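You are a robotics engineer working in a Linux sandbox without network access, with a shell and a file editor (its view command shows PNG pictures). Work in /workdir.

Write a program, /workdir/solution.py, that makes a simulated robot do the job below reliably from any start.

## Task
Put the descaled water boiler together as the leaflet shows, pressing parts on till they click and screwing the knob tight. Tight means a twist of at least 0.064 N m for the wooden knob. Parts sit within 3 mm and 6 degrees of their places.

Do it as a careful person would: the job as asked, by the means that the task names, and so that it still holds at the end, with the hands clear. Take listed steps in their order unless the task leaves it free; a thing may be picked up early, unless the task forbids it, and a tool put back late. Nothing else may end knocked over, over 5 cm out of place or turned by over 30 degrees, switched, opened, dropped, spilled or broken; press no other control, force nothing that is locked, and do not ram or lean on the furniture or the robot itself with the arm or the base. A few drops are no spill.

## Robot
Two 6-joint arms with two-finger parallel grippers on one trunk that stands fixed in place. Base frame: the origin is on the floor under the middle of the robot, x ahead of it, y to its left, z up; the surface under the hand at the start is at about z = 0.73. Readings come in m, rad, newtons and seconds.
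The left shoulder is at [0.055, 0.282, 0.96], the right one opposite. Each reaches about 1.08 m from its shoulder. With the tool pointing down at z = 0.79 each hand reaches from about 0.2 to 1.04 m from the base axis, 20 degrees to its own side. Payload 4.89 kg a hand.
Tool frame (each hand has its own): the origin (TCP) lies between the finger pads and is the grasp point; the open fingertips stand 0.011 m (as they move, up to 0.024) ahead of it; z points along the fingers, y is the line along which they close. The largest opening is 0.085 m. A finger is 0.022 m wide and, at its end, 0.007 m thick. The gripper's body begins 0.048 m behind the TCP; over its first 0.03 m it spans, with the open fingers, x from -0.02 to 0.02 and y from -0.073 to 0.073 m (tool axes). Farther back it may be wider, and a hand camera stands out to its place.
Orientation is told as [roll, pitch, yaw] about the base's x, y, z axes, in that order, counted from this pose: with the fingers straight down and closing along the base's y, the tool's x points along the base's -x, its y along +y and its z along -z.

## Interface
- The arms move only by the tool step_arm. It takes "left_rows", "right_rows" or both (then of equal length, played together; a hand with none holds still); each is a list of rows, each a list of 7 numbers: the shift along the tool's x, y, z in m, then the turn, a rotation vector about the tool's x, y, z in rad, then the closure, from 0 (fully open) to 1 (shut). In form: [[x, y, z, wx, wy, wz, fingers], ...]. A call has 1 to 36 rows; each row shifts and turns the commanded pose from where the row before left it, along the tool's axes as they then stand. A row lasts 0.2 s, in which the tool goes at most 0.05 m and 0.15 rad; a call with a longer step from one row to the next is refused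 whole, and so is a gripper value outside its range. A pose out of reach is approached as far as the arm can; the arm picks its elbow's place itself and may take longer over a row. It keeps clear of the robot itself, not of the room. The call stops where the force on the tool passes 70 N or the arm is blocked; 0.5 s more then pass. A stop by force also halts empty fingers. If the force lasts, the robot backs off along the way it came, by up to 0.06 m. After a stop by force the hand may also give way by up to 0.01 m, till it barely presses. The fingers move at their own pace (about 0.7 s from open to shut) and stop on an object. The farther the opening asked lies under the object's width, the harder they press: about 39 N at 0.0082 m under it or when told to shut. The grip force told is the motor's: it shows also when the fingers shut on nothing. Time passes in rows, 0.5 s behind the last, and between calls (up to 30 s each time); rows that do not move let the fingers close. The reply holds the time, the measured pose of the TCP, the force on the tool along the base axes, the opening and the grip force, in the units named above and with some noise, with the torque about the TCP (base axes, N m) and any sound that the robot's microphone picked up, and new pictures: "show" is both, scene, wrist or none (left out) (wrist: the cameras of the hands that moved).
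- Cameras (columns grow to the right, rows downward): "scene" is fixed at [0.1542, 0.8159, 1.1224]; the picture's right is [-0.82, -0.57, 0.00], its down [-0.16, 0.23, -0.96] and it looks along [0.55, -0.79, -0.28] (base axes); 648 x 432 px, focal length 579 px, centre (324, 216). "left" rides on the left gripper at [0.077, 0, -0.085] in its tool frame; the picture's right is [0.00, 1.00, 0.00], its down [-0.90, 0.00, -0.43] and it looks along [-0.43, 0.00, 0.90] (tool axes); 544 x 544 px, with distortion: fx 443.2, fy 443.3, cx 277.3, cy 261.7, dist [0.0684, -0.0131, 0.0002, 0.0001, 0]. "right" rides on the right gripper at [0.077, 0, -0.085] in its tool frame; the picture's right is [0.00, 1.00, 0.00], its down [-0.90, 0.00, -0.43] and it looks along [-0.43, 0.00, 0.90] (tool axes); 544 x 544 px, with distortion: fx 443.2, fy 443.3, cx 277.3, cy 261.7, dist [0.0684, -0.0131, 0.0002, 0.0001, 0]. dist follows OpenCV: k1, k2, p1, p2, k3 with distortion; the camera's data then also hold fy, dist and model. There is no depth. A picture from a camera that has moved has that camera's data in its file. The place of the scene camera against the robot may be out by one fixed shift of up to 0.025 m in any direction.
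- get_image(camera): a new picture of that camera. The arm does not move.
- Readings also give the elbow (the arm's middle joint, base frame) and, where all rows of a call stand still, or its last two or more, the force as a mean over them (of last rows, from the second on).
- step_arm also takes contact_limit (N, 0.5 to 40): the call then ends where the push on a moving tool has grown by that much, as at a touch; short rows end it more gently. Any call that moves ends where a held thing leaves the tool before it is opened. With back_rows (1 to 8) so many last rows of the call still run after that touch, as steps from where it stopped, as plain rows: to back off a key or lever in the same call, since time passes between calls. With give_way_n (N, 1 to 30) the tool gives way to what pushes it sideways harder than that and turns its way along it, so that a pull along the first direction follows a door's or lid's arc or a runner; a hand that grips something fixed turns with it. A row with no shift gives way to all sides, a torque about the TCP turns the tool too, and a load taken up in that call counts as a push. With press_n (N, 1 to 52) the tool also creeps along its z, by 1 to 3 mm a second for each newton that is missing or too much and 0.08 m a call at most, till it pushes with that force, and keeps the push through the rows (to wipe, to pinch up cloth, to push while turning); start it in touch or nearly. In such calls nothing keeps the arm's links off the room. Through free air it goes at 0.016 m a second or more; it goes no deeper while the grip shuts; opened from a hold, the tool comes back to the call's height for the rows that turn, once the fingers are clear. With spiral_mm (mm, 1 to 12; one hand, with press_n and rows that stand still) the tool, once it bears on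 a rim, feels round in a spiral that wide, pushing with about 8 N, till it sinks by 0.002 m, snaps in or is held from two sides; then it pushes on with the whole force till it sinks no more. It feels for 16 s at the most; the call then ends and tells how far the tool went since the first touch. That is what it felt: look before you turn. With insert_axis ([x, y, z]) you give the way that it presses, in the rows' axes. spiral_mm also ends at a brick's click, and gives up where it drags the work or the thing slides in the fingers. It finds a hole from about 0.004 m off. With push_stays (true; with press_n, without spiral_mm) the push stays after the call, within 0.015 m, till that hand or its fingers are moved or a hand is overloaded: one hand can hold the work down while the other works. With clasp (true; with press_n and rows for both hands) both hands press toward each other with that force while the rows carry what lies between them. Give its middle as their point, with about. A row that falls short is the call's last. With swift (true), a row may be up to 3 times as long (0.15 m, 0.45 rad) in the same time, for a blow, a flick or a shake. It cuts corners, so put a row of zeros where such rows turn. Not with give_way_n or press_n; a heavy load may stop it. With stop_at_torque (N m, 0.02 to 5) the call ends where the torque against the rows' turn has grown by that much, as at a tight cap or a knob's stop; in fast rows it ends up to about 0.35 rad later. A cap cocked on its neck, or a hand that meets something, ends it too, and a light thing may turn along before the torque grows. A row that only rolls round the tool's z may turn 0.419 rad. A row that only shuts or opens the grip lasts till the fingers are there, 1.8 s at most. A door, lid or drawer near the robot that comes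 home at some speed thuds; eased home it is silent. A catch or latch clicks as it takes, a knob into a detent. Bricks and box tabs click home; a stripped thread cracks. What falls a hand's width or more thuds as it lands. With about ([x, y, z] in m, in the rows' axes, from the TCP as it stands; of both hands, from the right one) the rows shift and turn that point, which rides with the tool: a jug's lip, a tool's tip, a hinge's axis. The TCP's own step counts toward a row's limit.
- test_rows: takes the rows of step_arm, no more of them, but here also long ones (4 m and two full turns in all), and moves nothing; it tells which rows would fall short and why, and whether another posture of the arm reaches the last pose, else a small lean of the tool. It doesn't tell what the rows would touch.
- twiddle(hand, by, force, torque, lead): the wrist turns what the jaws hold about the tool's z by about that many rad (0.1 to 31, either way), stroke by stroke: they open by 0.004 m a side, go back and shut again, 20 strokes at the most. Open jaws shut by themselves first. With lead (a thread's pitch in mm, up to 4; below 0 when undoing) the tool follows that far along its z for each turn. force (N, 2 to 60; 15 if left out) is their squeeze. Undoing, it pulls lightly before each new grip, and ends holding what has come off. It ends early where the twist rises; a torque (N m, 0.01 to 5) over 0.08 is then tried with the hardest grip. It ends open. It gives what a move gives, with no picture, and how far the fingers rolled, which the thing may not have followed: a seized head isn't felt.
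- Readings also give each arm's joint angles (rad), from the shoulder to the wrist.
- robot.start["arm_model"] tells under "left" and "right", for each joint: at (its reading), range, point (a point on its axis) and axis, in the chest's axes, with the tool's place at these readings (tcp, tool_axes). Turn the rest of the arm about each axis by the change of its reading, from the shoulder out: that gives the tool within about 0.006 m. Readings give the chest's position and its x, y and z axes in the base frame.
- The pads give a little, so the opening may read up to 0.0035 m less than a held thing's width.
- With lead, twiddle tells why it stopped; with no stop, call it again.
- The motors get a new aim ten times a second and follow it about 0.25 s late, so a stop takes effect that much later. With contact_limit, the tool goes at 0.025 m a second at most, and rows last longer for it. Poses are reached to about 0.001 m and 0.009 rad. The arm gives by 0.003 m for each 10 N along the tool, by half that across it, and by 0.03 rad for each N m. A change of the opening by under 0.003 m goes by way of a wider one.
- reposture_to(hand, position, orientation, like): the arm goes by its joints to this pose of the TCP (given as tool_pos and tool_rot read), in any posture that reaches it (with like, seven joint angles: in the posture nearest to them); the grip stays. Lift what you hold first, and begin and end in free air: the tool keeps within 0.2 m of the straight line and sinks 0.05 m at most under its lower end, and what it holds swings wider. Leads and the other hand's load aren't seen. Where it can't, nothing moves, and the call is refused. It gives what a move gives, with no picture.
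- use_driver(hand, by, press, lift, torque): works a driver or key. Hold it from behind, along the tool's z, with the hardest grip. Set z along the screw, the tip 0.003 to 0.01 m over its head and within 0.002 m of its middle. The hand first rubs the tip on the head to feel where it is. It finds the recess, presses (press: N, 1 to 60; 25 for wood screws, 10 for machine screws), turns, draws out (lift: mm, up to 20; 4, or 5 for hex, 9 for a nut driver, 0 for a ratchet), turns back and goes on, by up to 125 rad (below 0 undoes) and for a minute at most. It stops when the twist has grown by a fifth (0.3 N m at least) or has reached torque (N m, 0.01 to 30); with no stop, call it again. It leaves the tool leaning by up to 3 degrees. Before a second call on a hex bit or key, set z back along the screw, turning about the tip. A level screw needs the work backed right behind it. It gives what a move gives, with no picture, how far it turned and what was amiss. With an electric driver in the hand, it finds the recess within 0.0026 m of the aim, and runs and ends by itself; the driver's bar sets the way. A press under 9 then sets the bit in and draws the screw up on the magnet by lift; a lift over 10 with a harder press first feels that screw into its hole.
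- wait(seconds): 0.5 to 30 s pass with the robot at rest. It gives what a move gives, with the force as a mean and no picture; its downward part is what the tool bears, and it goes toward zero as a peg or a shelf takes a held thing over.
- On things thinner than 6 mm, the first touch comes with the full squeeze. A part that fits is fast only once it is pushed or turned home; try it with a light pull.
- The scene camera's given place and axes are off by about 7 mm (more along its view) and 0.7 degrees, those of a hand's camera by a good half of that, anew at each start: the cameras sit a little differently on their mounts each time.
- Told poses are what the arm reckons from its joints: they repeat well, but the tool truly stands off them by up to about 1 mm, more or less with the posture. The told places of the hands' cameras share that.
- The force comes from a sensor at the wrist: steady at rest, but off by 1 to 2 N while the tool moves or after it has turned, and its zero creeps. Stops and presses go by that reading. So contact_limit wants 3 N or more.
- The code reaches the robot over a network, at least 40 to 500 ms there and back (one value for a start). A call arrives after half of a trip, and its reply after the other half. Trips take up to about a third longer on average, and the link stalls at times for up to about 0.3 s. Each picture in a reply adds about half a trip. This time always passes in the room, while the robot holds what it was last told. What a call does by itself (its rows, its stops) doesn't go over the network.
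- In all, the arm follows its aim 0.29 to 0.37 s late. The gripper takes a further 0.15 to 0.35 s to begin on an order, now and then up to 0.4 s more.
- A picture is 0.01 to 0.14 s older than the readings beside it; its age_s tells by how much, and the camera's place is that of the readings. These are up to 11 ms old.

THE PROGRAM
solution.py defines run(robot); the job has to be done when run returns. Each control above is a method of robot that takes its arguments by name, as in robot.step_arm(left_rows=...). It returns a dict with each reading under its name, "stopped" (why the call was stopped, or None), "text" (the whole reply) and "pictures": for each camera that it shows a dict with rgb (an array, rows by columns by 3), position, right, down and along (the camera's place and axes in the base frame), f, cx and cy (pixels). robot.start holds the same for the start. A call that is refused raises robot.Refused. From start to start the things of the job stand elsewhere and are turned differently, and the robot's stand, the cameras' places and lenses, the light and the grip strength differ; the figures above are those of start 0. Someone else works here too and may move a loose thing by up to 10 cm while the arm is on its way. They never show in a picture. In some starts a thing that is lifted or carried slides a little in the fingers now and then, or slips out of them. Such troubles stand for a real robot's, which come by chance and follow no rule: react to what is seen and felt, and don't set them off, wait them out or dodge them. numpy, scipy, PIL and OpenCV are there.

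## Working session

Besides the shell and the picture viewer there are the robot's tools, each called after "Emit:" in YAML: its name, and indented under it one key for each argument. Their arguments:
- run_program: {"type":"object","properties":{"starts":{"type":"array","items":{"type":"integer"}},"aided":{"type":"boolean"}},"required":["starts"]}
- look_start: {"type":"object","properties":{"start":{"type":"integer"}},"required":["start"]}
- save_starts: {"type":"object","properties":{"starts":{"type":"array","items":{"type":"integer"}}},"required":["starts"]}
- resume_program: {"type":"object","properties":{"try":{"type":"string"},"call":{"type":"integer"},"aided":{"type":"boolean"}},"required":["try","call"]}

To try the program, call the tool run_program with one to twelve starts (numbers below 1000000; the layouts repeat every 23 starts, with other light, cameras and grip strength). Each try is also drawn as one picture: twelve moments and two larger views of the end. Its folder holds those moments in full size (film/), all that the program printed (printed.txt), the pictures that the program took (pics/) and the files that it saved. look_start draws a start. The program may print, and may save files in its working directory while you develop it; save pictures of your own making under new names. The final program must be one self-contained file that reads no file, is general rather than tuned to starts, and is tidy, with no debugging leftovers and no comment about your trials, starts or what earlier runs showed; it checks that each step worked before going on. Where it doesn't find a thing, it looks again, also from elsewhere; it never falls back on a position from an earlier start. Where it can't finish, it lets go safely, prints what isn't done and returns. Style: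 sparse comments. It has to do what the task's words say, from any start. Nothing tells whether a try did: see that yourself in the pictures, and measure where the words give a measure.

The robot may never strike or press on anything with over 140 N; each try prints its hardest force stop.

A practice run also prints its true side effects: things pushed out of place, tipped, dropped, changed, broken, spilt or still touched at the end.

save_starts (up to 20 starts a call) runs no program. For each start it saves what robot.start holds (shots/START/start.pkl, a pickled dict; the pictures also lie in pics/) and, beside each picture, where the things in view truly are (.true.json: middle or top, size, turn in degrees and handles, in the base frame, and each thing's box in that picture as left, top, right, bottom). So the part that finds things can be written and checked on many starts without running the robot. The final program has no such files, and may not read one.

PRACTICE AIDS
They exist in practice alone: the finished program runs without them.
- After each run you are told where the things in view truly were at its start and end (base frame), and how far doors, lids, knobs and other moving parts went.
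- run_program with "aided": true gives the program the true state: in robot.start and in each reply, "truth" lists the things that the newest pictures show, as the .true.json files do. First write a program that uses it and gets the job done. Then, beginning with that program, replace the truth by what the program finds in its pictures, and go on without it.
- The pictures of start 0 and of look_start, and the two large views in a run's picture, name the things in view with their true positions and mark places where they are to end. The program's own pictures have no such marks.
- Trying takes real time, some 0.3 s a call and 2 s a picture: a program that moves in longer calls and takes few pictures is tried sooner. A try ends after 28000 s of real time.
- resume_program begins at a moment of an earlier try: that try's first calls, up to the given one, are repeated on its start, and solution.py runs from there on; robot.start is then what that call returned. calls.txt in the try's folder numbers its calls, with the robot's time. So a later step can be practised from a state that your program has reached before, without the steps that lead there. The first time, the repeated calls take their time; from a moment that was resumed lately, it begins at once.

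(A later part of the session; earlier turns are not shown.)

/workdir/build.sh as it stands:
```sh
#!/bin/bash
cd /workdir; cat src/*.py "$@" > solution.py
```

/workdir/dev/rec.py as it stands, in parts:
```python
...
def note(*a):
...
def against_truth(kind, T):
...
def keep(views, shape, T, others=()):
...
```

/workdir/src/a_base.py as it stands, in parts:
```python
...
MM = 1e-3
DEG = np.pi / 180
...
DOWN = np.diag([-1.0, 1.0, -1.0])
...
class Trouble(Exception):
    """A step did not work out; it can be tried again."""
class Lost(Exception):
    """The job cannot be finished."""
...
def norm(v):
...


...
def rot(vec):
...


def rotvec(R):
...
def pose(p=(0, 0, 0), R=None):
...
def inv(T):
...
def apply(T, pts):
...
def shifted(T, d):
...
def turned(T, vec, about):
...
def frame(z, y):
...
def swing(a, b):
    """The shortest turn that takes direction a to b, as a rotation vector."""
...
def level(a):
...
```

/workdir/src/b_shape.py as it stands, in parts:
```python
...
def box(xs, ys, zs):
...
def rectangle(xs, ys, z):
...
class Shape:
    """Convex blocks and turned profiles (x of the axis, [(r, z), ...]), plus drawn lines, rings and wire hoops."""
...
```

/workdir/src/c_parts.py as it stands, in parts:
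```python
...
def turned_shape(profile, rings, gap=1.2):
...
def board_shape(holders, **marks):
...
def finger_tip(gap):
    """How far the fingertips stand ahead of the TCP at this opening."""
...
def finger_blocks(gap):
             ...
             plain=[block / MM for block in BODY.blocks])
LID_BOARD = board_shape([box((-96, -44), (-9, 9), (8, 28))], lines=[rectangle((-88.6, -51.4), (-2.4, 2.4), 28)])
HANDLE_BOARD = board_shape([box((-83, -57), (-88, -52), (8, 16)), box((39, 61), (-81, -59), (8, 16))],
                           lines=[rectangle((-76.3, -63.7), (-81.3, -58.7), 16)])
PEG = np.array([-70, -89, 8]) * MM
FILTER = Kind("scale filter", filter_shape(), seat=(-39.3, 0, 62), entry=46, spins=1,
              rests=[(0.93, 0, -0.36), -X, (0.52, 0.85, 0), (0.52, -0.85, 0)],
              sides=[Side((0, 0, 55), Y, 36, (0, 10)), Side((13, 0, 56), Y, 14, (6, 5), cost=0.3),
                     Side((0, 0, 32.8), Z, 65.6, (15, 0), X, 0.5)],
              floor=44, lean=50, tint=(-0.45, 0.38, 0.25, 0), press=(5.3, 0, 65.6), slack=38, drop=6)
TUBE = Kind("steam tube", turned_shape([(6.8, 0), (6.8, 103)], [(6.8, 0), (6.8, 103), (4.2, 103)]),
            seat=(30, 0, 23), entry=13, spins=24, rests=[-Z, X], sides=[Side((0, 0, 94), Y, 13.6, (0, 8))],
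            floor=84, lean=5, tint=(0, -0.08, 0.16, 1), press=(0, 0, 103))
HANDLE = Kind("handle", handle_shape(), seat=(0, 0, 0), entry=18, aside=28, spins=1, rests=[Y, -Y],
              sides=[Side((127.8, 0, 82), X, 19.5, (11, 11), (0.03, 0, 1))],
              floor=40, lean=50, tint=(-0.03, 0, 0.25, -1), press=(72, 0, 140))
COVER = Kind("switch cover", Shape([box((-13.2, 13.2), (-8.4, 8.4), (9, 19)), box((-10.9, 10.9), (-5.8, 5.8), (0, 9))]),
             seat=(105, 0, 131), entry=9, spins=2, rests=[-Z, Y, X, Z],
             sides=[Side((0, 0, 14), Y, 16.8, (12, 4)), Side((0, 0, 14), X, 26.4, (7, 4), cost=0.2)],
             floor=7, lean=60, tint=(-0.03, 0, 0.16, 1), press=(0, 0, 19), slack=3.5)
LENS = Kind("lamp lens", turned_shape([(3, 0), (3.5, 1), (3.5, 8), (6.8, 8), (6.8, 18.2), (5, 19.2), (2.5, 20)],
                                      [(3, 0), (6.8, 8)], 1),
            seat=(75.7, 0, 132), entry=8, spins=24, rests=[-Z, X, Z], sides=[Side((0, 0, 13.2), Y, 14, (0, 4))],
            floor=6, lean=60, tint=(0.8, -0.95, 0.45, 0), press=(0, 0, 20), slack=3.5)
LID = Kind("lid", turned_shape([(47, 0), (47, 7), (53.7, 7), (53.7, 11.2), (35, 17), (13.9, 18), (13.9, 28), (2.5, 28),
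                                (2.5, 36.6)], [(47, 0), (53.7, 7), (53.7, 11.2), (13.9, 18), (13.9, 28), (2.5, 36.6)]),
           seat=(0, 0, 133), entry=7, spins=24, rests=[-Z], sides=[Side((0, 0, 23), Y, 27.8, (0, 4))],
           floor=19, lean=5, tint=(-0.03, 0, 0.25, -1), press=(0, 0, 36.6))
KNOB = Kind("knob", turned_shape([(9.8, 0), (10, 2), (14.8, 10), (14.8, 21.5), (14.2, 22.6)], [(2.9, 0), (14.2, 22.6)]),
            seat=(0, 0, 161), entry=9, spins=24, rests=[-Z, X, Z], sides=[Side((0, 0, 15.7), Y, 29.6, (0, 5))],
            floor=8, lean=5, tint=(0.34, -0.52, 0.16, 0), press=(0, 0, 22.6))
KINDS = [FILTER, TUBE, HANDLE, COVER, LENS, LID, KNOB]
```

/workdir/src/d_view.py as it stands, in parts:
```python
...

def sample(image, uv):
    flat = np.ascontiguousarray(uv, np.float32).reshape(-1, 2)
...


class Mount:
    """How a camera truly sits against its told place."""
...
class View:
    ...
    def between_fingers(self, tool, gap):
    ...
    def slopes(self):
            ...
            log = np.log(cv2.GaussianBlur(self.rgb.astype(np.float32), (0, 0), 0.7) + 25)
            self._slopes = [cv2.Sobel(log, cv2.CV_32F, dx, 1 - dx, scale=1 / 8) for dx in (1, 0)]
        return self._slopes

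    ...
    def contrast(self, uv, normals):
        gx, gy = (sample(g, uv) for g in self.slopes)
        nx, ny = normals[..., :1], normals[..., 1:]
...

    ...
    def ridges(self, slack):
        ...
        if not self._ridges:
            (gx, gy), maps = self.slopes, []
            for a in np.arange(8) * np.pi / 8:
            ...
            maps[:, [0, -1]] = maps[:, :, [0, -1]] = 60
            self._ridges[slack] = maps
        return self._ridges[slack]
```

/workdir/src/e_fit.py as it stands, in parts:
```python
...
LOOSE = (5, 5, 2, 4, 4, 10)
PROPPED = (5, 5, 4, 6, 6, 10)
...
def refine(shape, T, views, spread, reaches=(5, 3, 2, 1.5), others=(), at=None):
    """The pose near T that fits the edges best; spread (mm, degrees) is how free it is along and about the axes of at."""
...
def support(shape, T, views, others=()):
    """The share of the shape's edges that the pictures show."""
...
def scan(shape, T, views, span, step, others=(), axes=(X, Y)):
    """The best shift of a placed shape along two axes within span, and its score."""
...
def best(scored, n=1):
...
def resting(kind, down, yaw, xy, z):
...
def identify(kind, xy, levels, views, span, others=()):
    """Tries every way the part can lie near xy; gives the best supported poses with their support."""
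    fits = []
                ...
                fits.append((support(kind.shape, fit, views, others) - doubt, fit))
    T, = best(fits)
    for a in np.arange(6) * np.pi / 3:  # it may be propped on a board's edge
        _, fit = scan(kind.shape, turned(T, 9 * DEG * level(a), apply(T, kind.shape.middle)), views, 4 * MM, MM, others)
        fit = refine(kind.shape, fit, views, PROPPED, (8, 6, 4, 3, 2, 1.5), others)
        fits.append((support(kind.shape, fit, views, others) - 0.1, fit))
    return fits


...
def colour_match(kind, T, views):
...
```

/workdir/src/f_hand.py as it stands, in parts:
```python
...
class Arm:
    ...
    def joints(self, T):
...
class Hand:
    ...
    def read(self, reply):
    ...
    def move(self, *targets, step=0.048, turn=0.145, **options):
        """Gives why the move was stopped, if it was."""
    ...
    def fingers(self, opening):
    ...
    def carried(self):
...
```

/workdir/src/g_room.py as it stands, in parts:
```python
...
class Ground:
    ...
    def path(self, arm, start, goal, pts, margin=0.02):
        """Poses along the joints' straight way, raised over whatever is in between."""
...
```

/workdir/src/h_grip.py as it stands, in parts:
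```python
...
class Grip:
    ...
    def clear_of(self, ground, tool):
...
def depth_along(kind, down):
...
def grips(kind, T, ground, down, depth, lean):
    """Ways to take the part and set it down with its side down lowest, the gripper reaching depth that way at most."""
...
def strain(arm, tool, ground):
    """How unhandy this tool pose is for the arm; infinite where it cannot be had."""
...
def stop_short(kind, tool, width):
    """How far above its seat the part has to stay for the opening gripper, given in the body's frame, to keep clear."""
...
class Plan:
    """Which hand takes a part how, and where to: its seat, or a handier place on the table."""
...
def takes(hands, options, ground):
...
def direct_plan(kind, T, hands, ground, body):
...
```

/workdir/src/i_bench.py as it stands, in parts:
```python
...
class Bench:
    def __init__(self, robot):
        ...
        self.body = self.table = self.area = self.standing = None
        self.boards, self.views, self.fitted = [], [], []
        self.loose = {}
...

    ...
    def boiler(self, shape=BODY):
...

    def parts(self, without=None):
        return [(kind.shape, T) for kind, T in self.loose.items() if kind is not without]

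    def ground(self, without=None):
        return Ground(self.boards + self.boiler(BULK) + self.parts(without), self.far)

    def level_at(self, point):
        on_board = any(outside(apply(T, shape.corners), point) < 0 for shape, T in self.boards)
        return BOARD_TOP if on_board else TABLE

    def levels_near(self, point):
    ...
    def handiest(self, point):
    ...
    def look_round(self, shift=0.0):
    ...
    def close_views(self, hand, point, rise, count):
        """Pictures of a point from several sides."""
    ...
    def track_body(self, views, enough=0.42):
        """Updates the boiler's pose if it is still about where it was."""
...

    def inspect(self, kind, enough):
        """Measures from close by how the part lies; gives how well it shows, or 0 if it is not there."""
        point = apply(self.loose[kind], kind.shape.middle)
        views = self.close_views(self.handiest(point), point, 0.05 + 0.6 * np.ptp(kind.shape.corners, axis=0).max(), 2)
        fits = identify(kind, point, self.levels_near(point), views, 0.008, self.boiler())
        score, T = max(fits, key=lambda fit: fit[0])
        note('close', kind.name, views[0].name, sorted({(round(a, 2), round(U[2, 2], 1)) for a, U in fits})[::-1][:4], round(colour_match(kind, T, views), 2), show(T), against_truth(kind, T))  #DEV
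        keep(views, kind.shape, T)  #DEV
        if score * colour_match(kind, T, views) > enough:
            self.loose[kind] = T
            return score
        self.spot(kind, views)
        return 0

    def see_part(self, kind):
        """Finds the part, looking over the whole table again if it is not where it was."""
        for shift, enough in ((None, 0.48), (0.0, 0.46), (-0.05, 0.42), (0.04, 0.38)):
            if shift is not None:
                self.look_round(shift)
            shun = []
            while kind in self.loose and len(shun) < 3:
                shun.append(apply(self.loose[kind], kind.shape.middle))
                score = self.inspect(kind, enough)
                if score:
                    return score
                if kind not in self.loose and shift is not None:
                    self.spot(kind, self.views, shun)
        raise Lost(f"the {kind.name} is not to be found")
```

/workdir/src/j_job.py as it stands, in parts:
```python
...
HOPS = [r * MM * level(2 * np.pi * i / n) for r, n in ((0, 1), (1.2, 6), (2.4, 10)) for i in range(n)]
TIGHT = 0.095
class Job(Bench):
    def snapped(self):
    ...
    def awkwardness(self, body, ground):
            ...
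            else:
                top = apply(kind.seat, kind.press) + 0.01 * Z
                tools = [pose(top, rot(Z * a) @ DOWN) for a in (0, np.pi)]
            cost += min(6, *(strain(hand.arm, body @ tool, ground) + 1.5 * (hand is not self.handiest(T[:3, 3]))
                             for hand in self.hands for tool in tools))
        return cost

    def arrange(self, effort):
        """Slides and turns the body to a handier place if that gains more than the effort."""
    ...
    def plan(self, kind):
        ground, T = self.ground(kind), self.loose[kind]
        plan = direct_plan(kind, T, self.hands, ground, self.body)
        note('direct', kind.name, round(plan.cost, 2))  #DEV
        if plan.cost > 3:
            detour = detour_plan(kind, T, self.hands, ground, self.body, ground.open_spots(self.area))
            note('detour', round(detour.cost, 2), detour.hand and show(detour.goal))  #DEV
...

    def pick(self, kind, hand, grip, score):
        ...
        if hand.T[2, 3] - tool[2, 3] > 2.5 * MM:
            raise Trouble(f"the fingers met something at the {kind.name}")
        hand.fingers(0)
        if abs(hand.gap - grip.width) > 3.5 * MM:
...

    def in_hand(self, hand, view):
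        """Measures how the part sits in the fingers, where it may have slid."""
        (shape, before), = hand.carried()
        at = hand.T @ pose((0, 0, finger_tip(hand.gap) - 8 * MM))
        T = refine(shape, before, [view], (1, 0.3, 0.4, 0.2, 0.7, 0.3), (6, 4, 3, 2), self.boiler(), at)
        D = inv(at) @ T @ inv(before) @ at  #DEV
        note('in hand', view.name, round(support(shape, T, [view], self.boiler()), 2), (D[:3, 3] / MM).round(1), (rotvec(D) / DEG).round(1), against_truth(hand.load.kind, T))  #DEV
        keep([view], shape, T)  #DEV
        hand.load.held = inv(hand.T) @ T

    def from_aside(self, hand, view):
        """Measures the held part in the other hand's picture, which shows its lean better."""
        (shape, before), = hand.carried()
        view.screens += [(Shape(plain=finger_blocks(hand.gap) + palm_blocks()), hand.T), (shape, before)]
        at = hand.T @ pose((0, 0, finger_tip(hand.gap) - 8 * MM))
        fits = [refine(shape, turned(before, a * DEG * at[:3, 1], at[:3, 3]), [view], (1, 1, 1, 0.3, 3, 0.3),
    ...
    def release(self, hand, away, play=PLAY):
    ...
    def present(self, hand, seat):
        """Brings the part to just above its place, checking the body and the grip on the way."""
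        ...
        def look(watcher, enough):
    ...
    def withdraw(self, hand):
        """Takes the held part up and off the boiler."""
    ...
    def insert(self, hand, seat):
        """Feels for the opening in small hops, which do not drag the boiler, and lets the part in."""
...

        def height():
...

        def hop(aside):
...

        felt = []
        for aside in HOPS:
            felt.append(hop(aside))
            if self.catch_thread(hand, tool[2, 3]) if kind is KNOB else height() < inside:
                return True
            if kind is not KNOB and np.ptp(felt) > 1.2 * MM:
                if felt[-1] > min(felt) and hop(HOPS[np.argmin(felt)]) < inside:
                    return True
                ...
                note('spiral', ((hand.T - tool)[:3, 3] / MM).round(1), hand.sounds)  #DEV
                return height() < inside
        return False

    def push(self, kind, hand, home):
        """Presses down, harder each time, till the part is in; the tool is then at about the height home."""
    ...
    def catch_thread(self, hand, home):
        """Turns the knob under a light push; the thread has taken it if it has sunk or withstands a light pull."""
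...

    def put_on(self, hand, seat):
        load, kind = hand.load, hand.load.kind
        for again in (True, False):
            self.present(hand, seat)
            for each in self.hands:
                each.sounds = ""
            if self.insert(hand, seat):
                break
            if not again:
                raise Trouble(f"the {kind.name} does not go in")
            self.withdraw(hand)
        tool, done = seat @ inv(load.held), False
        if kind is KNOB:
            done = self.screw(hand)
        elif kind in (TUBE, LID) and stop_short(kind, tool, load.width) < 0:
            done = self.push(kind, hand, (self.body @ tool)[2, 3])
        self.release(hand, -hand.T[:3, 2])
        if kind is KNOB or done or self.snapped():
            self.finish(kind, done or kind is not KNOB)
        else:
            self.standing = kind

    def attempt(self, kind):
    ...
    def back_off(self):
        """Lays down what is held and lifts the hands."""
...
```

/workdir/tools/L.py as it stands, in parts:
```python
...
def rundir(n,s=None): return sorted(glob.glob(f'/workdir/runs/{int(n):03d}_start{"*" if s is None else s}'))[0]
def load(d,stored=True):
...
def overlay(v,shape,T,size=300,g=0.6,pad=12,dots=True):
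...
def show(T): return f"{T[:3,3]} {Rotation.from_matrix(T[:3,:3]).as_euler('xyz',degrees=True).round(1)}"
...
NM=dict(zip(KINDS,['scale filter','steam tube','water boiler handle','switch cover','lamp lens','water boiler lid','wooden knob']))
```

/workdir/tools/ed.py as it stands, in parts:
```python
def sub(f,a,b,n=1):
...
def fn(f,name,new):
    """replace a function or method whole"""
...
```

```bash
cd /workdir; grep "arrange\|boards" runs/021_start38/log.txt | cut -c1-200; grep -h "twiddle" runs/02[01]_start*/log.txt | cut -c1-140; ls runs/021_start38/film; cd tools; python3 vw.py 2>&1 | tail -3; head -20 vw.py
```

```text
0 boards ['[ 0.7681 -0.3578  0.73  ] -1.5', '[0.7587 0.192  0.73  ] 9.2'] body 0.66 [ 0.7998 -0.0717  0.73  ] 172.1
95 arrange right [ 0.8013 -0.072   0.7302] 172.3 [ 0.7113 -0.072   0.7302] 172.3 0.95
598 boards ['[ 0.7695 -0.3585  0.73  ] -1.6', '[0.7605 0.191  0.73  ] 9.5'] body 0.65 [ 0.715  -0.0626  0.73  ] 173.7
692 boards ['[ 0.7696 -0.3582  0.73  ] -1.6', '[0.7599 0.1916 0.73  ] 9.2'] body 0.63 [ 0.7146 -0.0623  0.73  ] 173.8
976 boards ['[0.7603 0.1923 0.73  ] 9.2', '[ 0.7702 -0.3587  0.73  ] -1.7'] body 0.55 [ 0.7049 -0.0936  0.73  ] 117.4
1122 boards ['[0.76   0.1919 0.73  ] 9.2', '[ 0.7692 -0.358   0.73  ] -1.6'] body 0.51 [ 0.7052 -0.0931  0.73  ] 117.4
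1257 boards ['[ 0.7698 -0.3586  0.73  ] -1.5', '[0.7598 0.1921 0.73  ] 9.1'] body 0.55 [ 0.7048 -0.0935  0.73  ] 117.4
501 twiddle [  2.7879   5.1631 196.2997]  12.497 
552 twiddle [  3.2879   4.7631 192.6997]  12.497 
605 twiddle [  3.5879   3.0631 195.8997] the twist at the wrist rose to the torque asked for 8.779 
506 twiddle [  0.6336   0.7482 196.2001]  12.497 
559 twiddle [  0.4336   1.2482 193.7001]  12.497 
612 twiddle [  0.2336   0.9482 196.8001] the twist at the wrist rose to the torque asked for 10.315 
764 twiddle [  3.7838  -1.2782 197.1983]  12.497 
816 twiddle [  3.7838  -1.4782 195.2983]  12.497 
869 twiddle [  3.8838  -0.9782 195.1983] the twist at the wrist rose to the torque asked for 0.733 
538 twiddle [  0.32     0.9843 195.3991]  12.497 
591 twiddle [ -0.48     0.6843 193.6991]  12.497 
645 twiddle [ -0.38    -0.5157 196.7991] the twist at the wrist rose to the torque asked for 10.455 
1089 twiddle [ -0.3297  -0.4332 193.7993]  12.497 
1143 twiddle [ -0.1297  -0.2332 194.2993]  12.497 
1196 twiddle [ -0.0297  -0.6332 194.5993] the twist at the wrist rose to the torque asked for 10.507 
533 twiddle [  0.2553   0.2256 192.3823]  12.497 
588 twiddle [  0.4553  -0.0744 194.4823]  12.497 
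644 twiddle [  0.3553  -0.1744 195.2823] the twist at the wrist rose to the torque asked for 10.402 
875 twiddle [ -2.1267  -3.3362 205.0997]  12.497 
933 twiddle [ -4.5267  -3.3362 197.1997] the grip shut on nothing 3.665 
00_0s.png
01_63s.png
02_95s.png
03_153s.png
04_231s.png
05_290s.png
06_410s.png
07_512s.png
08_748s.png
09_1043s.png
10_1185s.png
11_1324s.png
    mont([img(f) for f in sys.argv[3:]],'/workdir/v/a.png',int(sys.argv[1]),float(sys.argv[2]))
                                                               ~~~~~~~~^^^
IndexError: list index out of range
import pickle,glob,cv2,numpy as np,sys
from mont import mont
from u import bright
def img(f):
    d=pickle.load(open(f,'rb')); im=cv2.imdecode(d['pic']['rgb'],1)[...,::-1].copy(); im=bright(im,0.7); cv2.putText(im,f[-22:-4],(3,18),0,0.7,(0,255,255),2); return im
if __name__=='__main__':
    mont([img(f) for f in sys.argv[3:]],'/workdir/v/a.png',int(sys.argv[1]),float(sys.argv[2]))
```

```bash
cd /workdir; ls runs/021_start38/state*knob*; sed -n 338,350p runs/021_start38/calls.txt | tr '\n' ';'; cat > dev/e11.py <<'EOF'

def run(robot):
    def tr():
        r = robot.get_image(camera='left')
        return {t['name'][-5:]: (t['centre'], t.get('turn', t.get('turned')), t.get('tilt')) for t in r['truth'] if t['name'][-4:] in ('body', 'knob')}
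    print(tr())
    for by in (3, 3, 6, 6):
        r = robot.twiddle(hand='left', by=by, lead=0.9, force=15, torque=0.08)
        print(r['time_s'], r['left_tool_pos'], r['left_tool_rot'], r['left_wrist_force'], r['left_ft_torque'], r['stopped'], r.get('fingers rolled'), r.get('heard'))
        print(tr())
EOF
./build.sh dev/e11.py
```

```text
runs/021_start38/state_325_attempt_knob.pk
runs/021_start38/state_338_insert_knob.pk
runs/021_start38/state_351_attempt_knob.pk
338 859.1 s get_image;339 860.7 s step_arm;340 863.2 s step_arm;341 867.0 s step_arm;342 869.3 s step_arm;343 871.8 s step_arm;344 872.8 s step_arm;345 874.1 s step_arm;346 875.4 s step_arm;347 929.6 s twiddle;348 932.9 s step_arm;349 965.8 s twiddle;350 967.3 s step_arm;
```

Emit:
resume_program:
  try: "021_start38"
  call: 346
  aided: true

```text
start 38: the program ran to its end; ended at 983 s after 9 calls; force stops 0; side effects: none; picture: runs/022_start38/film.png
truly, at the start (base frame, m): water boiler body middle [0.8, -0.072, 0.8], turned 172.0 degrees; scale filter middle [0.6, 0.209, 0.742], turned -15.0 degrees; steam tube middle [0.706, 0.092, 0.789], turned -81.0 degrees; water boiler handle middle [0.756, -0.306, 0.75], turned -92.0 degrees; switch cover middle [0.86, -0.409, 0.747], turned 88.0 degrees; lamp lens middle [0.771, -0.382, 0.748], turned 36.0 degrees; water boiler lid middle [0.892, 0.291, 0.755], turned -78.0 degrees; wooden knob middle [0.878, 0.149, 0.749], turned -16.0 degrees; boiler lid board middle [0.761, 0.192, 0.744], turned -81.0 degrees; boiler handle board middle [0.77, -0.359, 0.738], turned -92.0 degrees
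truly, at the end (base frame, m): water boiler body middle [0.711, -0.073, 0.8], turned 151.0 degrees; water boiler handle middle [0.625, -0.026, 0.807], turned 151.0 degrees; switch cover middle [0.619, -0.023, 0.872], turned 151.0 degrees; lamp lens middle [0.646, -0.037, 0.872], turned 13.0 degrees; water boiler lid middle [0.712, -0.074, 0.882], turned 132.0 degrees; wooden knob middle [0.712, -0.074, 0.906], turned -23.0 degrees; boiler lid board middle [0.761, 0.192, 0.744], turned -81.0 degrees; silver sachet middle [0.987, -0.052, 0.733]; boiler handle board middle [0.77, -0.359, 0.738], turned -92.0 degrees; cup middle [1.014, -0.217, 0.767], turned -86.0 degrees; saucer middle [1.013, -0.2, 0.741], turned -90.0 degrees; serving board middle [0.815, -0.087, 0.55], turned -90.0 degrees
truly, parts that move: kettle lid turns from 0 (shut) to 82 (open) degrees: -0 at the start, -0 to -0 on the way, -0 at the end
{' body': ([0.721, -0.059, 0.8], None, 0), ' knob': ([0.722, -0.06, 0.909], None, 0)}
899.1 [0.7163, -0.0667, 0.9313] [-0.004, -0.007, -2.496] [-0.6, -0.1, 0.4] [0.02, -0.08, 0.0] None 3.002 None
{' body': ([0.718, -0.073, 0.8], None, 0), ' knob': ([0.719, -0.074, 0.908], None, 0)}
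923.4 [0.715, -0.0693, 0.9345] [0.003, -0.005, -2.367] [-0.8, -0.3, 0.3] [0.05, -0.13, -0.01] None 3.002 None
{' body': ([0.712, -0.074, 0.8], None, 0), ' knob': ([0.713, -0.074, 0.908], None, 0)}
953.0 [0.712, -0.0743, 0.9345] [0.003, -0.007, -2.077] [-0.5, 0.1, 0.0] [-0.03, -0.09, -0.01] None 6.004 None
{' body': ([0.711, -0.073, 0.8], None, 0), ' knob': ([0.712, -0.074, 0.907], None, 0)}
982.8 [0.7125, -0.0748, 0.9343] [-0.005, -0.008, -1.801] [-0.9, -0.2, 0.4] [0.01, -0.13, -0.02] None 6.004 None
{' body': ([0.711, -0.073, 0.8], None, 0), ' knob': ([0.712, -0.074, 0.906], None, 0)}
```

```bash
cd /workdir/tools; cat > /tmp/t.py <<'EOF'
import sys; sys.path.insert(0,'/workdir/tools')
from L import *
V=load(rundir(21,39))
T=pose((0.7503,0.1866,0.73),rot(Z*-2*DEG))@pose(PEG)
ims=[]
peg=turned_shape([(3.5,0),(3.5,20)],[(3.5,0),(3.5,20)])
for i in (64,65,66,67):
    ims.append(overlay(V[i],peg,T,330,pad=40))
cv2.imwrite('/workdir/v/a.png',np.hstack(ims))
EOF
python3 /tmp/t.py
```

```text
(no output)
```

View /workdir/v/a.png

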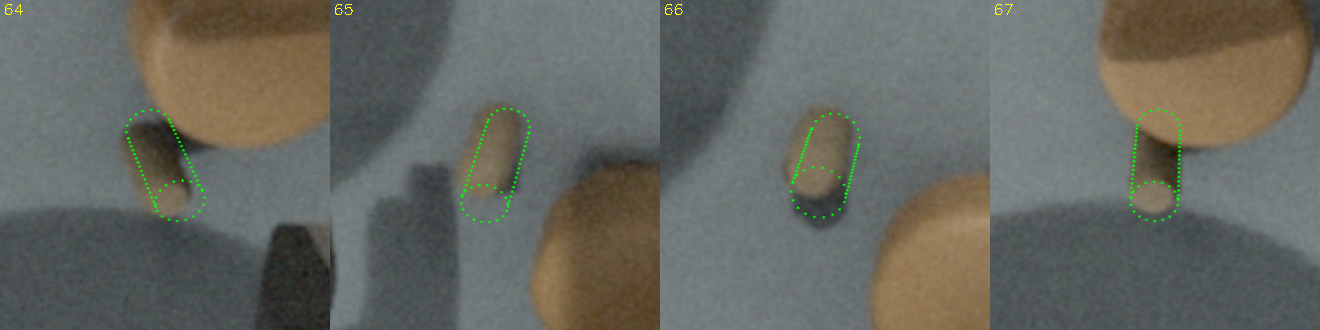

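```bash
cd /workdir/tools; cat > /tmp/t.py <<'EOF'
import sys,re; sys.path.insert(0,'/workdir/tools')
from L import *
for d in sorted(glob.glob('/workdir/runs/02[01]_*')):
    if not os.path.exists(d+'/kept.pk'): continue
    ids=[int(m) for m in re.findall(r'in hand (\d+)',open(d+'/log.txt').read())]
    K=pickle.load(open(d+'/kept.pk','rb'))
    last=None
    for i in ids:
        if last==i-1: continue
        last=i
        p=pickle.load(open(f'{d}/v{i:03d}.pkl','rb')); pic=dict(p['pic']); pic['rgb']=cv2.imdecode(pic['rgb'],1)
        m=Mount(); m.offset=p['offset']; v=View(pic,m); v.told=p['tool']@p['camera']; v.between_fingers(p['tool'],p['gap'])
        name,T0=[(n,T) for j,n,T,o in K if j==i and n!='body'][0]
        k=[k for k in KINDS if k.name==name][0]
        t={t['name']:t for t in p['truth']}.get(NM[k])
        if not t: continue
        at=p['tool']@pose((0,0,finger_tip(p['gap'])-8*MM))
        fits=[refine(k.shape,shifted(T0,-s*MM*Z),[v],(1,0.3,0.4 if s==0 else 1,0.2,0.7,0.3),(4,3,2),(),at) for s in (0,2,4,6,-2)]
        sc=[support(k.shape,T,[v]) for T in fits]
        e=lambda T:((apply(T,k.shape.middle)-t['centre'])/MM).round(1)
        if max(sc)>sc[0]+0.03 or norm(e(T0))>1.8: print(d[-10:],i,name[-6:],np.round(sc,2),e(T0),e(fits[np.argmax(sc)]),'tool x',p['tool'][:3,0].round(1))
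EOF
python3 /tmp/t.py
```

```text
20_start25 36 filter [0.53 0.55 0.52 0.43 0.53] [0.3 0.3 2.1] [0.4 0.3 0.8] tool x [-0.8 -0.4  0.5]
20_start25 53  cover [0.52 0.57 0.35 0.33 0.38] [-0.  -0.8 -0.6] [-0.5  0.  -2. ] tool x [ 0.5 -0.9 -0. ]
20_start27 43 handle [0.37 0.34 0.27 0.25 0.41] [ 0.6 -0.6 -0.2] [ 0.3 -0.2  0.5] tool x [-0.3  0.6 -0.7]
20_start27 49  cover [0.4  0.43 0.34 0.23 0.36] [ 0.4 -0.8 -1.1] [ 0.   0.  -3.3] tool x [ 0.5 -0.9  0. ]
20_start27 55 p lens [0.67 0.71 0.68 0.36 0.64] [ 0.1 -0.  -2.6] [-0.5  0.4 -4.2] tool x [-0.4  0.2  0.9]
20_start28 88 filter [0.46 0.44 0.41 0.41 0.5 ] [ 0.3 -0.6 -0.1] [-0.  -0.8  2.4] tool x [0.5 0.5 0.7]
20_start28 111  cover [0.47 0.51 0.31 0.33 0.45] [ 0.3 -0.4 -0.8] [ 0.2 -0.  -1.8] tool x [ 0.3 -0.9  0. ]
20_start28 122 lid [0.47 0.69 0.68 0.31 0.37] [-1.2  0.5  2.7] [-0.8  0.1  0.1] tool x [-0.8  0.6  0. ]
20_start32 35 m tube [0.6  0.46 0.44 0.39 0.5 ] [-0.1 -1.3 -1.5] [-0.2 -1.3 -1.4] tool x [-0.1  1.  -0. ]
20_start32 40 handle [0.38 0.28 0.26 0.28 0.48] [-4.  -1.2  1.3] [-3.7 -1.3  3.4] tool x [-0.7 -0.1 -0.7]
20_start32 70  cover [0.66 0.67 0.62 0.49 0.63] [ 0.3 -0.3 -2. ] [ 0.4 -0.6 -3.3] tool x [ 0.1 -0.7  0.7]
20_start32 76 p lens [0.54 0.61 0.39 0.34 0.52] [-0.   0.3 -0.2] [ 0.   1.3 -2.3] tool x [ 0.1 -1.   0. ]
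021_start0 67  cover [0.32 0.4  0.29 0.33 0.25] [-1.8 -0.6  0.6] [-1.1 -0.5 -1.4] tool x [-1.  -0.1  0. ]
021_start0 72 p lens [0.31 0.33 0.56 0.54 0.23] [-0.1  1.   3.9] [ 0.1  0.5 -0.2] tool x [ 0.1 -1.  -0. ]
021_start0 74 p lens [0.26 0.46 0.49 0.54 0.23] [0.1 0.6 4.1] [ 0.1  1.1 -1.8] tool x [ 0.1 -1.   0. ]
021_start0 76 p lens [0.28 0.25 0.56 0.56 0.24] [ 0.9 -0.3  4. ] [ 1.6 -0.1 -2.6] tool x [-1. -0. -0.]
21_start17 34 filter [0.7  0.69 0.63 0.56 0.69] [ 0.4 -0.2  1.8] [ 0.4 -0.2  1.9] tool x [-0.9  0.1  0.5]
21_start17 110 p lens [0.57 0.58 0.38 0.39 0.6 ] [ 1.  -0.2 -0.1] [ 0.5 -0.2  0.6] tool x [-1.   0.2  0. ]
21_start20 27 filter [0.52 0.53 0.51 0.45 0.58] [-0.2 -0.7  1.7] [-0.1 -0.4  4.2] tool x [-0.  -0.7  0.7]
21_start22 55 filter [0.67 0.68 0.65 0.56 0.63] [0.3 0.2 3.4] [0.5 0.1 1.9] tool x [-0.8  0.2  0.5]
21_start35 48 filter [0.34 0.44 0.47 0.47 0.29] [ 0.9 -1.9  4.9] [ 0.3 -1.3  0.5] tool x [-1.  -0.   0.1]
21_start35 56 filter [0.59 0.43 0.42 0.39 0.58] [-1.1 -1.3  1.2] [-1.  -1.3  1.1] tool x [-1.  -0.   0.1]
21_start36 52 p lens [0.48 0.61 0.26 0.3  0.37] [ 0.1  0.1 -1.1] [ 1.2  1.2 -3.1] tool x [-0.7 -0.7 -0. ]
21_start38 110 lid [0.33 0.15 0.22 0.17 0.18] [-1.5  3.9 -1.2] [-1.6  4.2 -1.6] tool x [-0.2  0.4 -0.9]
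21_start38 114 lid [0.35 0.68 0.68 0.67 0.32] [-0.5 -0.5  2.7] [-0.4 -0.5 -0.7] tool x [-0.8  0.6  0. ]
21_start39 30 filter [0.59 0.61 0.5  0.51 0.57] [-1.2 -0.5  4.4] [-0.7 -0.1  2.6] tool x [-0.9 -0.5  0.3]
```

```bash
cd /workdir/tools && cat > /tmp/e.py <<'EOF'
from ed import *
sub('d_view','self._slopes = [cv2.Sobel(log, cv2.CV_32F, dx, 1 - dx, scale=1 / 8) for dx in (1, 0)]','self._slopes = [np.int16(cv2.Sobel(log, cv2.CV_32F, dx, 1 - dx, scale=1 / 8) / SLOPE_UNIT) for dx in (1, 0)]')
sub('d_view','gx, gy = (sample(g, uv) for g in self.slopes)','gx, gy = (sample(g, uv) * SLOPE_UNIT for g in self.slopes)')
sub('d_view','(gx, gy), maps = self.slopes, []','(gx, gy), maps = (g * SLOPE_UNIT for g in self.slopes), []')
sub('d_view','            self._ridges[slack] = maps\n','            self._ridges = {0: self._ridges[0], **dict(list(self._ridges.items())[-1:]), slack: maps}\n')
sub('d_view','''def sample(image, uv):''','''SLOPE_UNIT = np.float32(5e-5)


def sample(image, uv):''')
EOF
PYTHONPATH=. python3 /tmp/e.py; python3 /tmp/mem.py
```

```text
start 84 84 0.5
load 110 110 0.6
mount 200 200 2.3
table 204 204 2.4
stock 347 342 22.8
{'scale filter': array([0.7075, 0.2681, 0.7392]), 'steam tube': array([0.6774, 0.0994, 0.7383]), 'lid': array([0.8462, 0.1293, 0.7372]), 'handle': array([ 0.6979, -0.2253,  0.7499]), 'knob': array([0.6382, 0.0628, 0.7369]), 'lamp lens': array([ 0.7156, -0.3963,  0.7369]), 'switch cover': array([ 0.8977, -0.4657,  0.7378])} [ 0.7817 -0.0981  0.73  ]
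ground 388 325 22.8
```

```bash
cd /workdir/tools && cat > /tmp/e.py <<'EOF'
from ed import *
sub('c_parts','''LID_BOARD = board_shape([box((-96, -44), (-9, 9), (8, 28))], lines=[rectangle((-88.6, -51.4), (-2.4, 2.4), 28)])
''','''LID_BOARD = board_shape([box((-96, -44), (-9, 9), (8, 28))], lines=[rectangle((-88.6, -51.4), (-2.4, 2.4), 28)],
                        plain=[box((-74.5, -65.5), (-93.5, -84.5), (8, 26))])
''')
sub('j_job','''            else:
                top = apply(kind.seat, kind.press) + 0.01 * Z
                tools = [pose(top, rot(Z * a) @ DOWN) for a in (0, np.pi)]
''','''            else:
                top, lean = apply(kind.seat, kind.press) + 0.01 * Z, rot(-35 * DEG * Y * (kind is FILTER))
                tools = [pose(top, lean @ rot(Z * a) @ DOWN) for a in (0, np.pi)]
''')
fn('j_job','in_hand','''
    def in_hand(self, hand, view):
        """Measures how the part sits in the fingers, where it may have slid down."""
        (shape, before), = hand.carried()
        at, fits = hand.T @ pose((0, 0, finger_tip(hand.gap) - 8 * MM)), []
        for slide in (0, 2.5 * MM, 5 * MM, 8 * MM):
            spread = (1, 0.3, 1, 0.2, 1.5, 0.3) if slide else (1, 0.3, 0.4, 0.2, 0.7, 0.3)
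            T = refine(shape, shifted(before, -slide * Z), [view], spread, (6, 4, 3, 2), self.boiler(), at)
            fits.append((support(shape, T, [view], self.boiler()) - 0.14 * (slide > 0) - 8 * slide, T))
        T, = best(fits)
        D = inv(at) @ T @ inv(before) @ at  #DEV
        note('in hand', view.name, round(support(shape, T, [view], self.boiler()), 2), (D[:3, 3] / MM).round(1), (rotvec(D) / DEG).round(1), against_truth(hand.load.kind, T))  #DEV
        keep([view], shape, T)  #DEV
        hand.load.held = inv(hand.T) @ T
''')
sub('j_job','''        felt = []
        for aside in HOPS:
            felt.append(hop(aside))
            if self.catch_thread(hand, tool[2, 3]) if kind is KNOB else height() < inside:
                return True
            if kind is not KNOB and np.ptp(felt) > 1.2 * MM:
''','''        if kind is KNOB:
            stud = hop(5 * MM * tool[:3, 1])
            return any(hop(aside) < stud - 1.5 * MM for aside in HOPS)
        felt = []
        for aside in HOPS:
            felt.append(hop(aside))
            if height() < inside or self.snapped():
                return True
            if np.ptp(felt) > 1.2 * MM:
''')
sub('j_job','''                return height() < inside
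''','''                return height() < inside or self.snapped()
''')
fn('j_job','press','''
    def come_over(self, kind, top):
        """Brings a hand over a part that stands in its place; gives the hand and its pose at top in the body's frame."""
        ground = self.ground()
        hand, tool = min(((hand, pose(top, rot(Z * a) @ DOWN)) for hand in self.hands for a in (0, np.pi)),
                         key=lambda way: strain(way[0].arm, self.body @ way[1], ground) + norm((way[0].T - self.body)[:3, 3]))
        hand.opening = 0.04
        self.go(hand, shifted(self.body @ tool, (kind.entry + 0.025) * Z))
        self.check_body(kind, hand)
        return hand, tool

    def check_body(self, kind, hand):
        view = hand.look()
        view.screens.append((kind.shape, self.body @ kind.seat))
        if not self.track_body([view], 0.4):
            self.back_off()
            self.look_round()
            raise Trouble("the body has moved")
        T = refine(kind.shape, self.body @ kind.seat, [view], (0.2, 0.2, 5, 0.5, 0.5, 0.5), (12, 8, 5, 3, 2), self.boiler())  #DEV
        note('sits', view.name, round(support(kind.shape, T, [view], self.boiler()), 2), ((inv(self.body @ kind.seat) @ T)[:3, 3] / MM).round(1), against_truth(kind, T))  #DEV
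        keep([view], kind.shape, T, self.boiler())  #DEV

    def press(self, kind):
        """Presses a part home with the shut fingertips."""
        hand, tool = self.come_over(kind, apply(kind.seat, kind.press) + finger_tip(0) * Z)
        tool = self.body @ tool
        hand.fingers(0)
        hand.move(shifted(tool, (kind.entry + 5 * MM) * Z), shifted(tool, 5 * MM * Z), contact_limit=4)
        done = self.push(kind, hand, tool[2, 3])
        hand.move(shifted(hand.aim, 0.04 * Z))
        return done
''')
fn('j_job','finish','')
fn('j_job','catch_thread','')
fn('j_job','screw','''
    def screw(self):
        hand, tool = self.come_over(KNOB, (0.172 + finger_tip(0.03)) * Z)
        rolled = 0
        while rolled < 70:
            goal = pose((self.body @ tool)[:3, 3], rot(swing(hand.aim[:3, 2], -Z)) @ hand.aim[:3, :3])
            if hand.move(shifted(goal, (hand.aim - goal)[2, 3] * Z), goal, contact_limit=4):
                break
            hand.read(reply := self.robot.twiddle(hand=hand.side, by=12.5, lead=0.9, force=15, torque=0.08))
            note('twiddle', (hand.T[:3, 3] - self.body[:3, 3]) / MM, hand.stopped, hand.reply.get('fingers rolled'), hand.sounds)  #DEV
            hand.aim, rolled = hand.T, rolled + max(abs(reply["fingers rolled"]), 3)
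            if "nothing" in hand.stopped:
                break
            for _ in range(8 if hand.stopped else 0):
                twist = self.twist(hand)
                if twist > TIGHT:
                    self.release(hand, Z)
                    return True
                if twist < 0.03:
                    break
            self.check_body(KNOB, hand)
        return False
''')
fn('j_job','put_on','''
    def put_on(self, hand, seat):
        """Sets the held part into its place and lets go; gives whether it is home already."""
        load, kind = hand.load, hand.load.kind
        for again in (True, False):
            self.present(hand, seat)
            for each in self.hands:
                each.sounds = ""
            if self.insert(hand, seat):
                break
            if not again:
                raise Trouble(f"the {kind.name} does not go in")
            self.withdraw(hand)
        tool, self.standing = seat @ inv(load.held), kind
        if kind is KNOB:
            room = hand.arm.high[5] - hand.arm.flip[1] * hand.arm.joints(hand.T)[5]
            hand.move(hand.aim @ pose(R=rot(Z * min(room, 2))), press_n=4)
        elif kind in (TUBE, LID) and stop_short(kind, tool, load.width) < 0:
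            self.push(kind, hand, (self.body @ tool)[2, 3])
        self.release(hand, -hand.T[:3, 2])
        return kind is not KNOB and self.snapped()
''')
fn('j_job','attempt','''
    def fetch(self, kind):
        """Brings a loose part a step nearer to its place; gives whether it is home."""
        score = self.see_part(kind)
        plan, aboard = self.plan(kind), self.aboard(kind)
        if plan.cost > 4 and not aboard and self.arrange(1 if plan.cost > 12 else 2):
            return False
        if plan.hand is None and not aboard:
            raise Trouble(f"there is no way to take the {kind.name}")
        if plan.hand is None:
            self.standing = kind
            del self.loose[kind]
            return False
        self.pick(kind, plan.hand, plan.grip, score)
        return (self.put_on if plan.direct else self.put_down)(plan.hand, plan.goal)

    def attempt(self, kind):
        home = self.standing is None and self.fetch(kind)
        if not home and self.standing:
            home = self.screw() if kind is KNOB else self.press(kind)
            self.standing = None
            if not home:
                raise Trouble(f"the {kind.name} did not go home")
        if home:
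            self.standing = None
            self.fitted.append(kind)
''')
sub('j_job','''        ground, T = self.ground(kind), self.loose[kind]
''','''        ground, T = self.ground(kind), self.loose[kind]
        self.snags = []
''')
sub('j_job','''            raise Trouble(f"the fingers met something at the {kind.name}")
''','''            self.snags = [(Shape(plain=finger_blocks(hand.gap)[::3]), shifted(hand.T, -0.03 * Z))]
            raise Trouble(f"the fingers met something at the {kind.name}")
''')
sub('i_bench','self.boards, self.views, self.fitted = [], [], []','self.boards, self.views, self.fitted, self.snags = [], [], [], []')
fn('i_bench','parts','''
    def parts(self, without=None):
        standing = [(kind.shape, shifted(self.body @ kind.seat, kind.entry * Z)) for kind in KINDS if kind is self.standing]
        return [(kind.shape, T) for kind, T in self.loose.items() if kind is not without] + standing

    def aboard(self, kind):
        """Whether a loose part lies on the boiler, at or near its place."""
        off = apply(self.loose[kind], kind.shape.middle) - apply(self.body @ kind.seat, kind.shape.middle)
        return norm(off[:2]) < 0.06 and off[2] > -0.02
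''')
sub('i_bench','self.parts(without), self.far)','self.parts(without) + self.snags, self.far)')
fn('i_bench','inspect','''
    def inspect(self, kind, enough):
        """Measures from close by how the part lies; gives how well it shows, or 0 if it is not there."""
        point, aboard = apply(self.loose[kind], kind.shape.middle), self.aboard(kind)
        views = self.close_views(self.handiest(point), point, 0.05 + 0.6 * np.ptp(kind.shape.corners, axis=0).max(), 2)
        if aboard:
            for view in views:
                view.screens.append((kind.shape, self.loose[kind]))
            self.track_body(views, 0.35)
            fits = near_seat(kind, self.body @ kind.seat, views, self.boiler())
        else:
            fits = identify(kind, point, self.levels_near(point), views, 0.008, self.boiler())
        score, T = max(fits, key=lambda fit: fit[0])
        note('close', kind.name, views[0].name, sorted({(round(a, 2), round(U[2, 2], 1)) for a, U in fits})[::-1][:2], round(colour_match(kind, T, views), 2), show(T), against_truth(kind, T))  #DEV
        keep(views, kind.shape, T)  #DEV
        if score * colour_match(kind, T, views) > enough:
            self.loose[kind] = T
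            return score
        self.spot(kind, views)
        return 0
''')
fn('i_bench','see_part','''
    def see_part(self, kind):
        """Finds the part; if it is not where it was, looks over the whole table again, and on the boiler."""
        for shift, enough in ((None, 0.48), (0.0, 0.46), (-0.05, 0.42), (0.04, 0.38)):
            if shift is not None:
                self.look_round(shift)
            shun = []
            while kind in self.loose and len(shun) < 3:
                shun.append(apply(self.loose[kind], kind.shape.middle))
                if score := self.inspect(kind, enough):
                    return score
                if kind not in self.loose and shift is not None:
                    self.spot(kind, self.views, shun)
            if shift is not None:
                self.loose[kind] = self.body @ kind.seat
                if score := self.inspect(kind, enough) or kind in self.loose and self.inspect(kind, enough):
                    return score
        raise Lost(f"the {kind.name} is not to be found")
''')
sub('e_fit','''    T, = best(fits)
    for a in np.arange(6) * np.pi / 3:  # it may be propped on a board's edge
        _, fit = scan(kind.shape, turned(T, 9 * DEG * level(a), apply(T, kind.shape.middle)), views, 4 * MM, MM, others)
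        fit = refine(kind.shape, fit, views, PROPPED, (8, 6, 4, 3, 2, 1.5), others)
        fits.append((support(kind.shape, fit, views, others) - 0.1, fit))
    return fits
''','''    return fits + propped(kind.shape, *best(fits), views, others)


def propped(shape, T, views, others):
    """Fits that lean a little from T, as across an edge."""
    fits = []
    for a in np.arange(6) * np.pi / 3:
        _, fit = scan(shape, turned(T, 9 * DEG * level(a), apply(T, shape.middle)), views, 4 * MM, MM, others)
        fit = refine(shape, fit, views, PROPPED, (8, 6, 4, 3, 2, 1.5), others)
        fits.append((support(shape, fit, views, others) - 0.1, fit))
    return fits


def near_seat(kind, seat, views, others):
    """Fits of a part that has come down on its seat or beside it."""
    tries = [scan(kind.shape, shifted(seat, up * Z), views, 0.02, 1.5 * MM, others) for up in np.linspace(0, kind.entry, 7)]
    places = [refine(kind.shape, T, views, LOOSE, (6, 4, 3, 2, 1.5), others) for T in best(tries, 3)]
    fits = [(support(kind.shape, T, views, others), T) for T in places]
    if kind in (COVER, LENS):
        fits += identify(kind, seat[:3, 3], [seat[2, 3] + kind.entry], views, 0.03, others)
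    return fits + propped(kind.shape, *best(fits), views, others)
''')
fn('h_grip','detour_plan','''
def lifts_onto(kind, T, hands, ground, down):
    return takes(hands, grips(kind, T, ground, down, depth_along(kind, down) + kind.drop, 60 * DEG), ground)[:30]


def work_left(kind, T, hands, ground, body):
    """About what it will cost to get a part that lies at T into its place."""
    cost = min(direct_plan(kind, T, hands, ground, body).cost, 14)
    for extra, down in zip((3, 6), kind.rests):
        if cost > extra and -T[2, :3] @ down < 0.9 and kind is not HANDLE:
            cost = min([cost] + [extra + take[0] for take in lifts_onto(kind, T, hands, ground, down)])
        if -T[2, :3] @ down > 0.9:
            break
    return cost


def detour_plan(kind, T, hands, ground, body, spots):
    """The best way to lay the part down elsewhere: on a handier side, or as it lies but turned."""
    plan, now = Plan(), np.argmin(kind.rests @ T[2, :3])
    for down in kind.rests[sorted({0, min(1, len(kind.rests) - 1), now})]:
        options = lifts_onto(kind, T, hands, ground, down)
        upright = kind.round and abs(down[2]) > 0.99
        for spot in spots:
            onward = None
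            for yaw in np.arange(12) * np.pi / 6:
                there = resting(kind, down, yaw, spot, spot[2])
                puts = [(cost + strain(hand.arm, there @ grip.hold, ground), hand, grip) for cost, hand, grip in options
                        if cost + 1 < plan.cost and grip.clear_of(ground, shifted(there @ grip.hold, (kind.drop + MM) * Z))]
                cost, hand, grip = min(puts, key=lambda put: put[0], default=(np.inf, None, None))
                if cost + 1 < plan.cost:
                    if onward is None or not upright:
                        onward = work_left(kind, there, hands, ground, body)
                    if cost + onward + 1 < plan.cost:
                        plan = Plan(cost + onward + 1, hand, grip, there, False)
    return plan
''')
EOF
PYTHONPATH=. python3 /tmp/e.py; cat > st.py <<'EOF'
"""load a pickled job state offline"""
from L import *
import L, io, sys, types
L.note=lambda *a:print(*a)
for n in ('keep','log_move'): setattr(L,n,lambda *a,**k:None)
L.against_truth=lambda *a:''
class R:
    Refused=KeyError
def state(run,s,pat):
    f=sorted(glob.glob(rundir(run,s)+f'/state_*{pat}*.pk'))[0]
    g=dict(vars(L),robot=R(),views=[],reply=None)
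    u=pickle.Unpickler(open(f,'rb')); u.persistent_load=g.__getitem__
    job,extra=u.load()
    for a,v in (('snags',[]),('standing',None)):
        if not hasattr(job,a): setattr(job,a,v)
    return job,extra
def kept(run,s,view,name):
    return [T for j,n,T,o in pickle.load(open(rundir(run,s)+'/kept.pk','rb')) if j==view and name in n][0]
EOF
W=170 ../lg 21 20 | grep -m1 -A4 "close switch"; cat > /tmp/t.py <<'EOF'
import sys; sys.path.insert(0,'/workdir/tools')
from st import *
import re
def go(run,s,pat,k):
    job,_=state(run,s,pat)
    v=int(re.search(r'close '+k.name+r' (\d+)',open(rundir(run,s)+'/log.txt').read())[1])
    job.loose[k]=kept(run,s,v,k.name)
    for i in range(4):
        t=time.time(); p=job.plan(k); print('  time',round(time.time()-t,1))
        if p.direct: break
        job.loose[k]=p.goal
    return job
go(21,20,'attempt_cover',COVER)
go(21,22,'attempt_knob',KNOB)
job,_=state(21,35,'attempt_filter'); job.shift_body=lambda *a:None; job.arrange(2)
EOF
python3 /tmp/t.py 2>&1 | cut -c1-170
```

```text
300 close switch cover 42 [(0.52, -0.0), (0.49, -0.0), (0.46, 0.1), (0.45, -0.0)] 1 [ 0.8619 -0.3454  0.7431] [ 6.8 90.   0. ] TRUTH [-0.7 -0.3  0.1] tilt 90.0/90
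300 direct switch cover inf
300 detour inf None
300 plan None
300 awkward 0.32
/tmp/t.py:9: UserWarning: Gimbal lock detected. Setting third angle to zero since it is not possible to uniquely determine all angles.
  t=time.time(); p=job.plan(k); print('  time',round(time.time()-t,1))
direct switch cover inf
detour 4.22 [ 0.6385 -0.2195  0.7512] [60. 90.  0.]
plan ('right', array([-12.4,   0. ,  14. ]), array([ 1.,  0., -0.]), array([-0.,  0., -1.]), array([-0.99, -0.12,  0.  ]))
  time 1.9
direct switch cover 2.15
plan ('right', array([-9.4,  0. , 32.2]), array([ 0.5 ,  0.  , -0.87]), array([-0.43,  0.75, -0.5 ]), array([-0.25,  0.43,  0.87]))
  time 0.0
direct knob inf
detour 5.3 [0.6094 0.3484 0.7528] [-30.  90.   0.]
plan ('left', array([-20. ,   0. ,  10.3]), array([0.97, 0.  , 0.26]), array([ 0.17,  0.02, -0.98]), array([-0.98, -0.11, -0.17]))
  time 1.6
direct knob inf
detour 2.22 [0.6191 0.354  0.738 ] [   0.    0. -150.]
plan ('left', array([13.2,  0. , 28.9]), array([-0.71,  0.  , -0.71]), array([-0.61, -0.35, -0.71]), array([-0.61, -0.35,  0.71]))
  time 2.5
direct knob 0.15
plan ('left', array([ 0. ,  0. , 32.9]), array([ 0.,  0., -1.]), array([ 0.,  0., -1.]), array([-1.,  0.,  0.]))
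  time 0.2
awkward 6.66
arrange right [ 0.7423 -0.0052  0.7306] [  -0.    -0.  -176.1] [ 0.6523 -0.0052  0.7306] [  -0.    -0.  -146.1] 0.53
```

```bash
cd /workdir; ./build.sh dev/rec.py; python3 -c "import solution"; rm -rf runs/01[3-9]*
```

```text
(no output)
```

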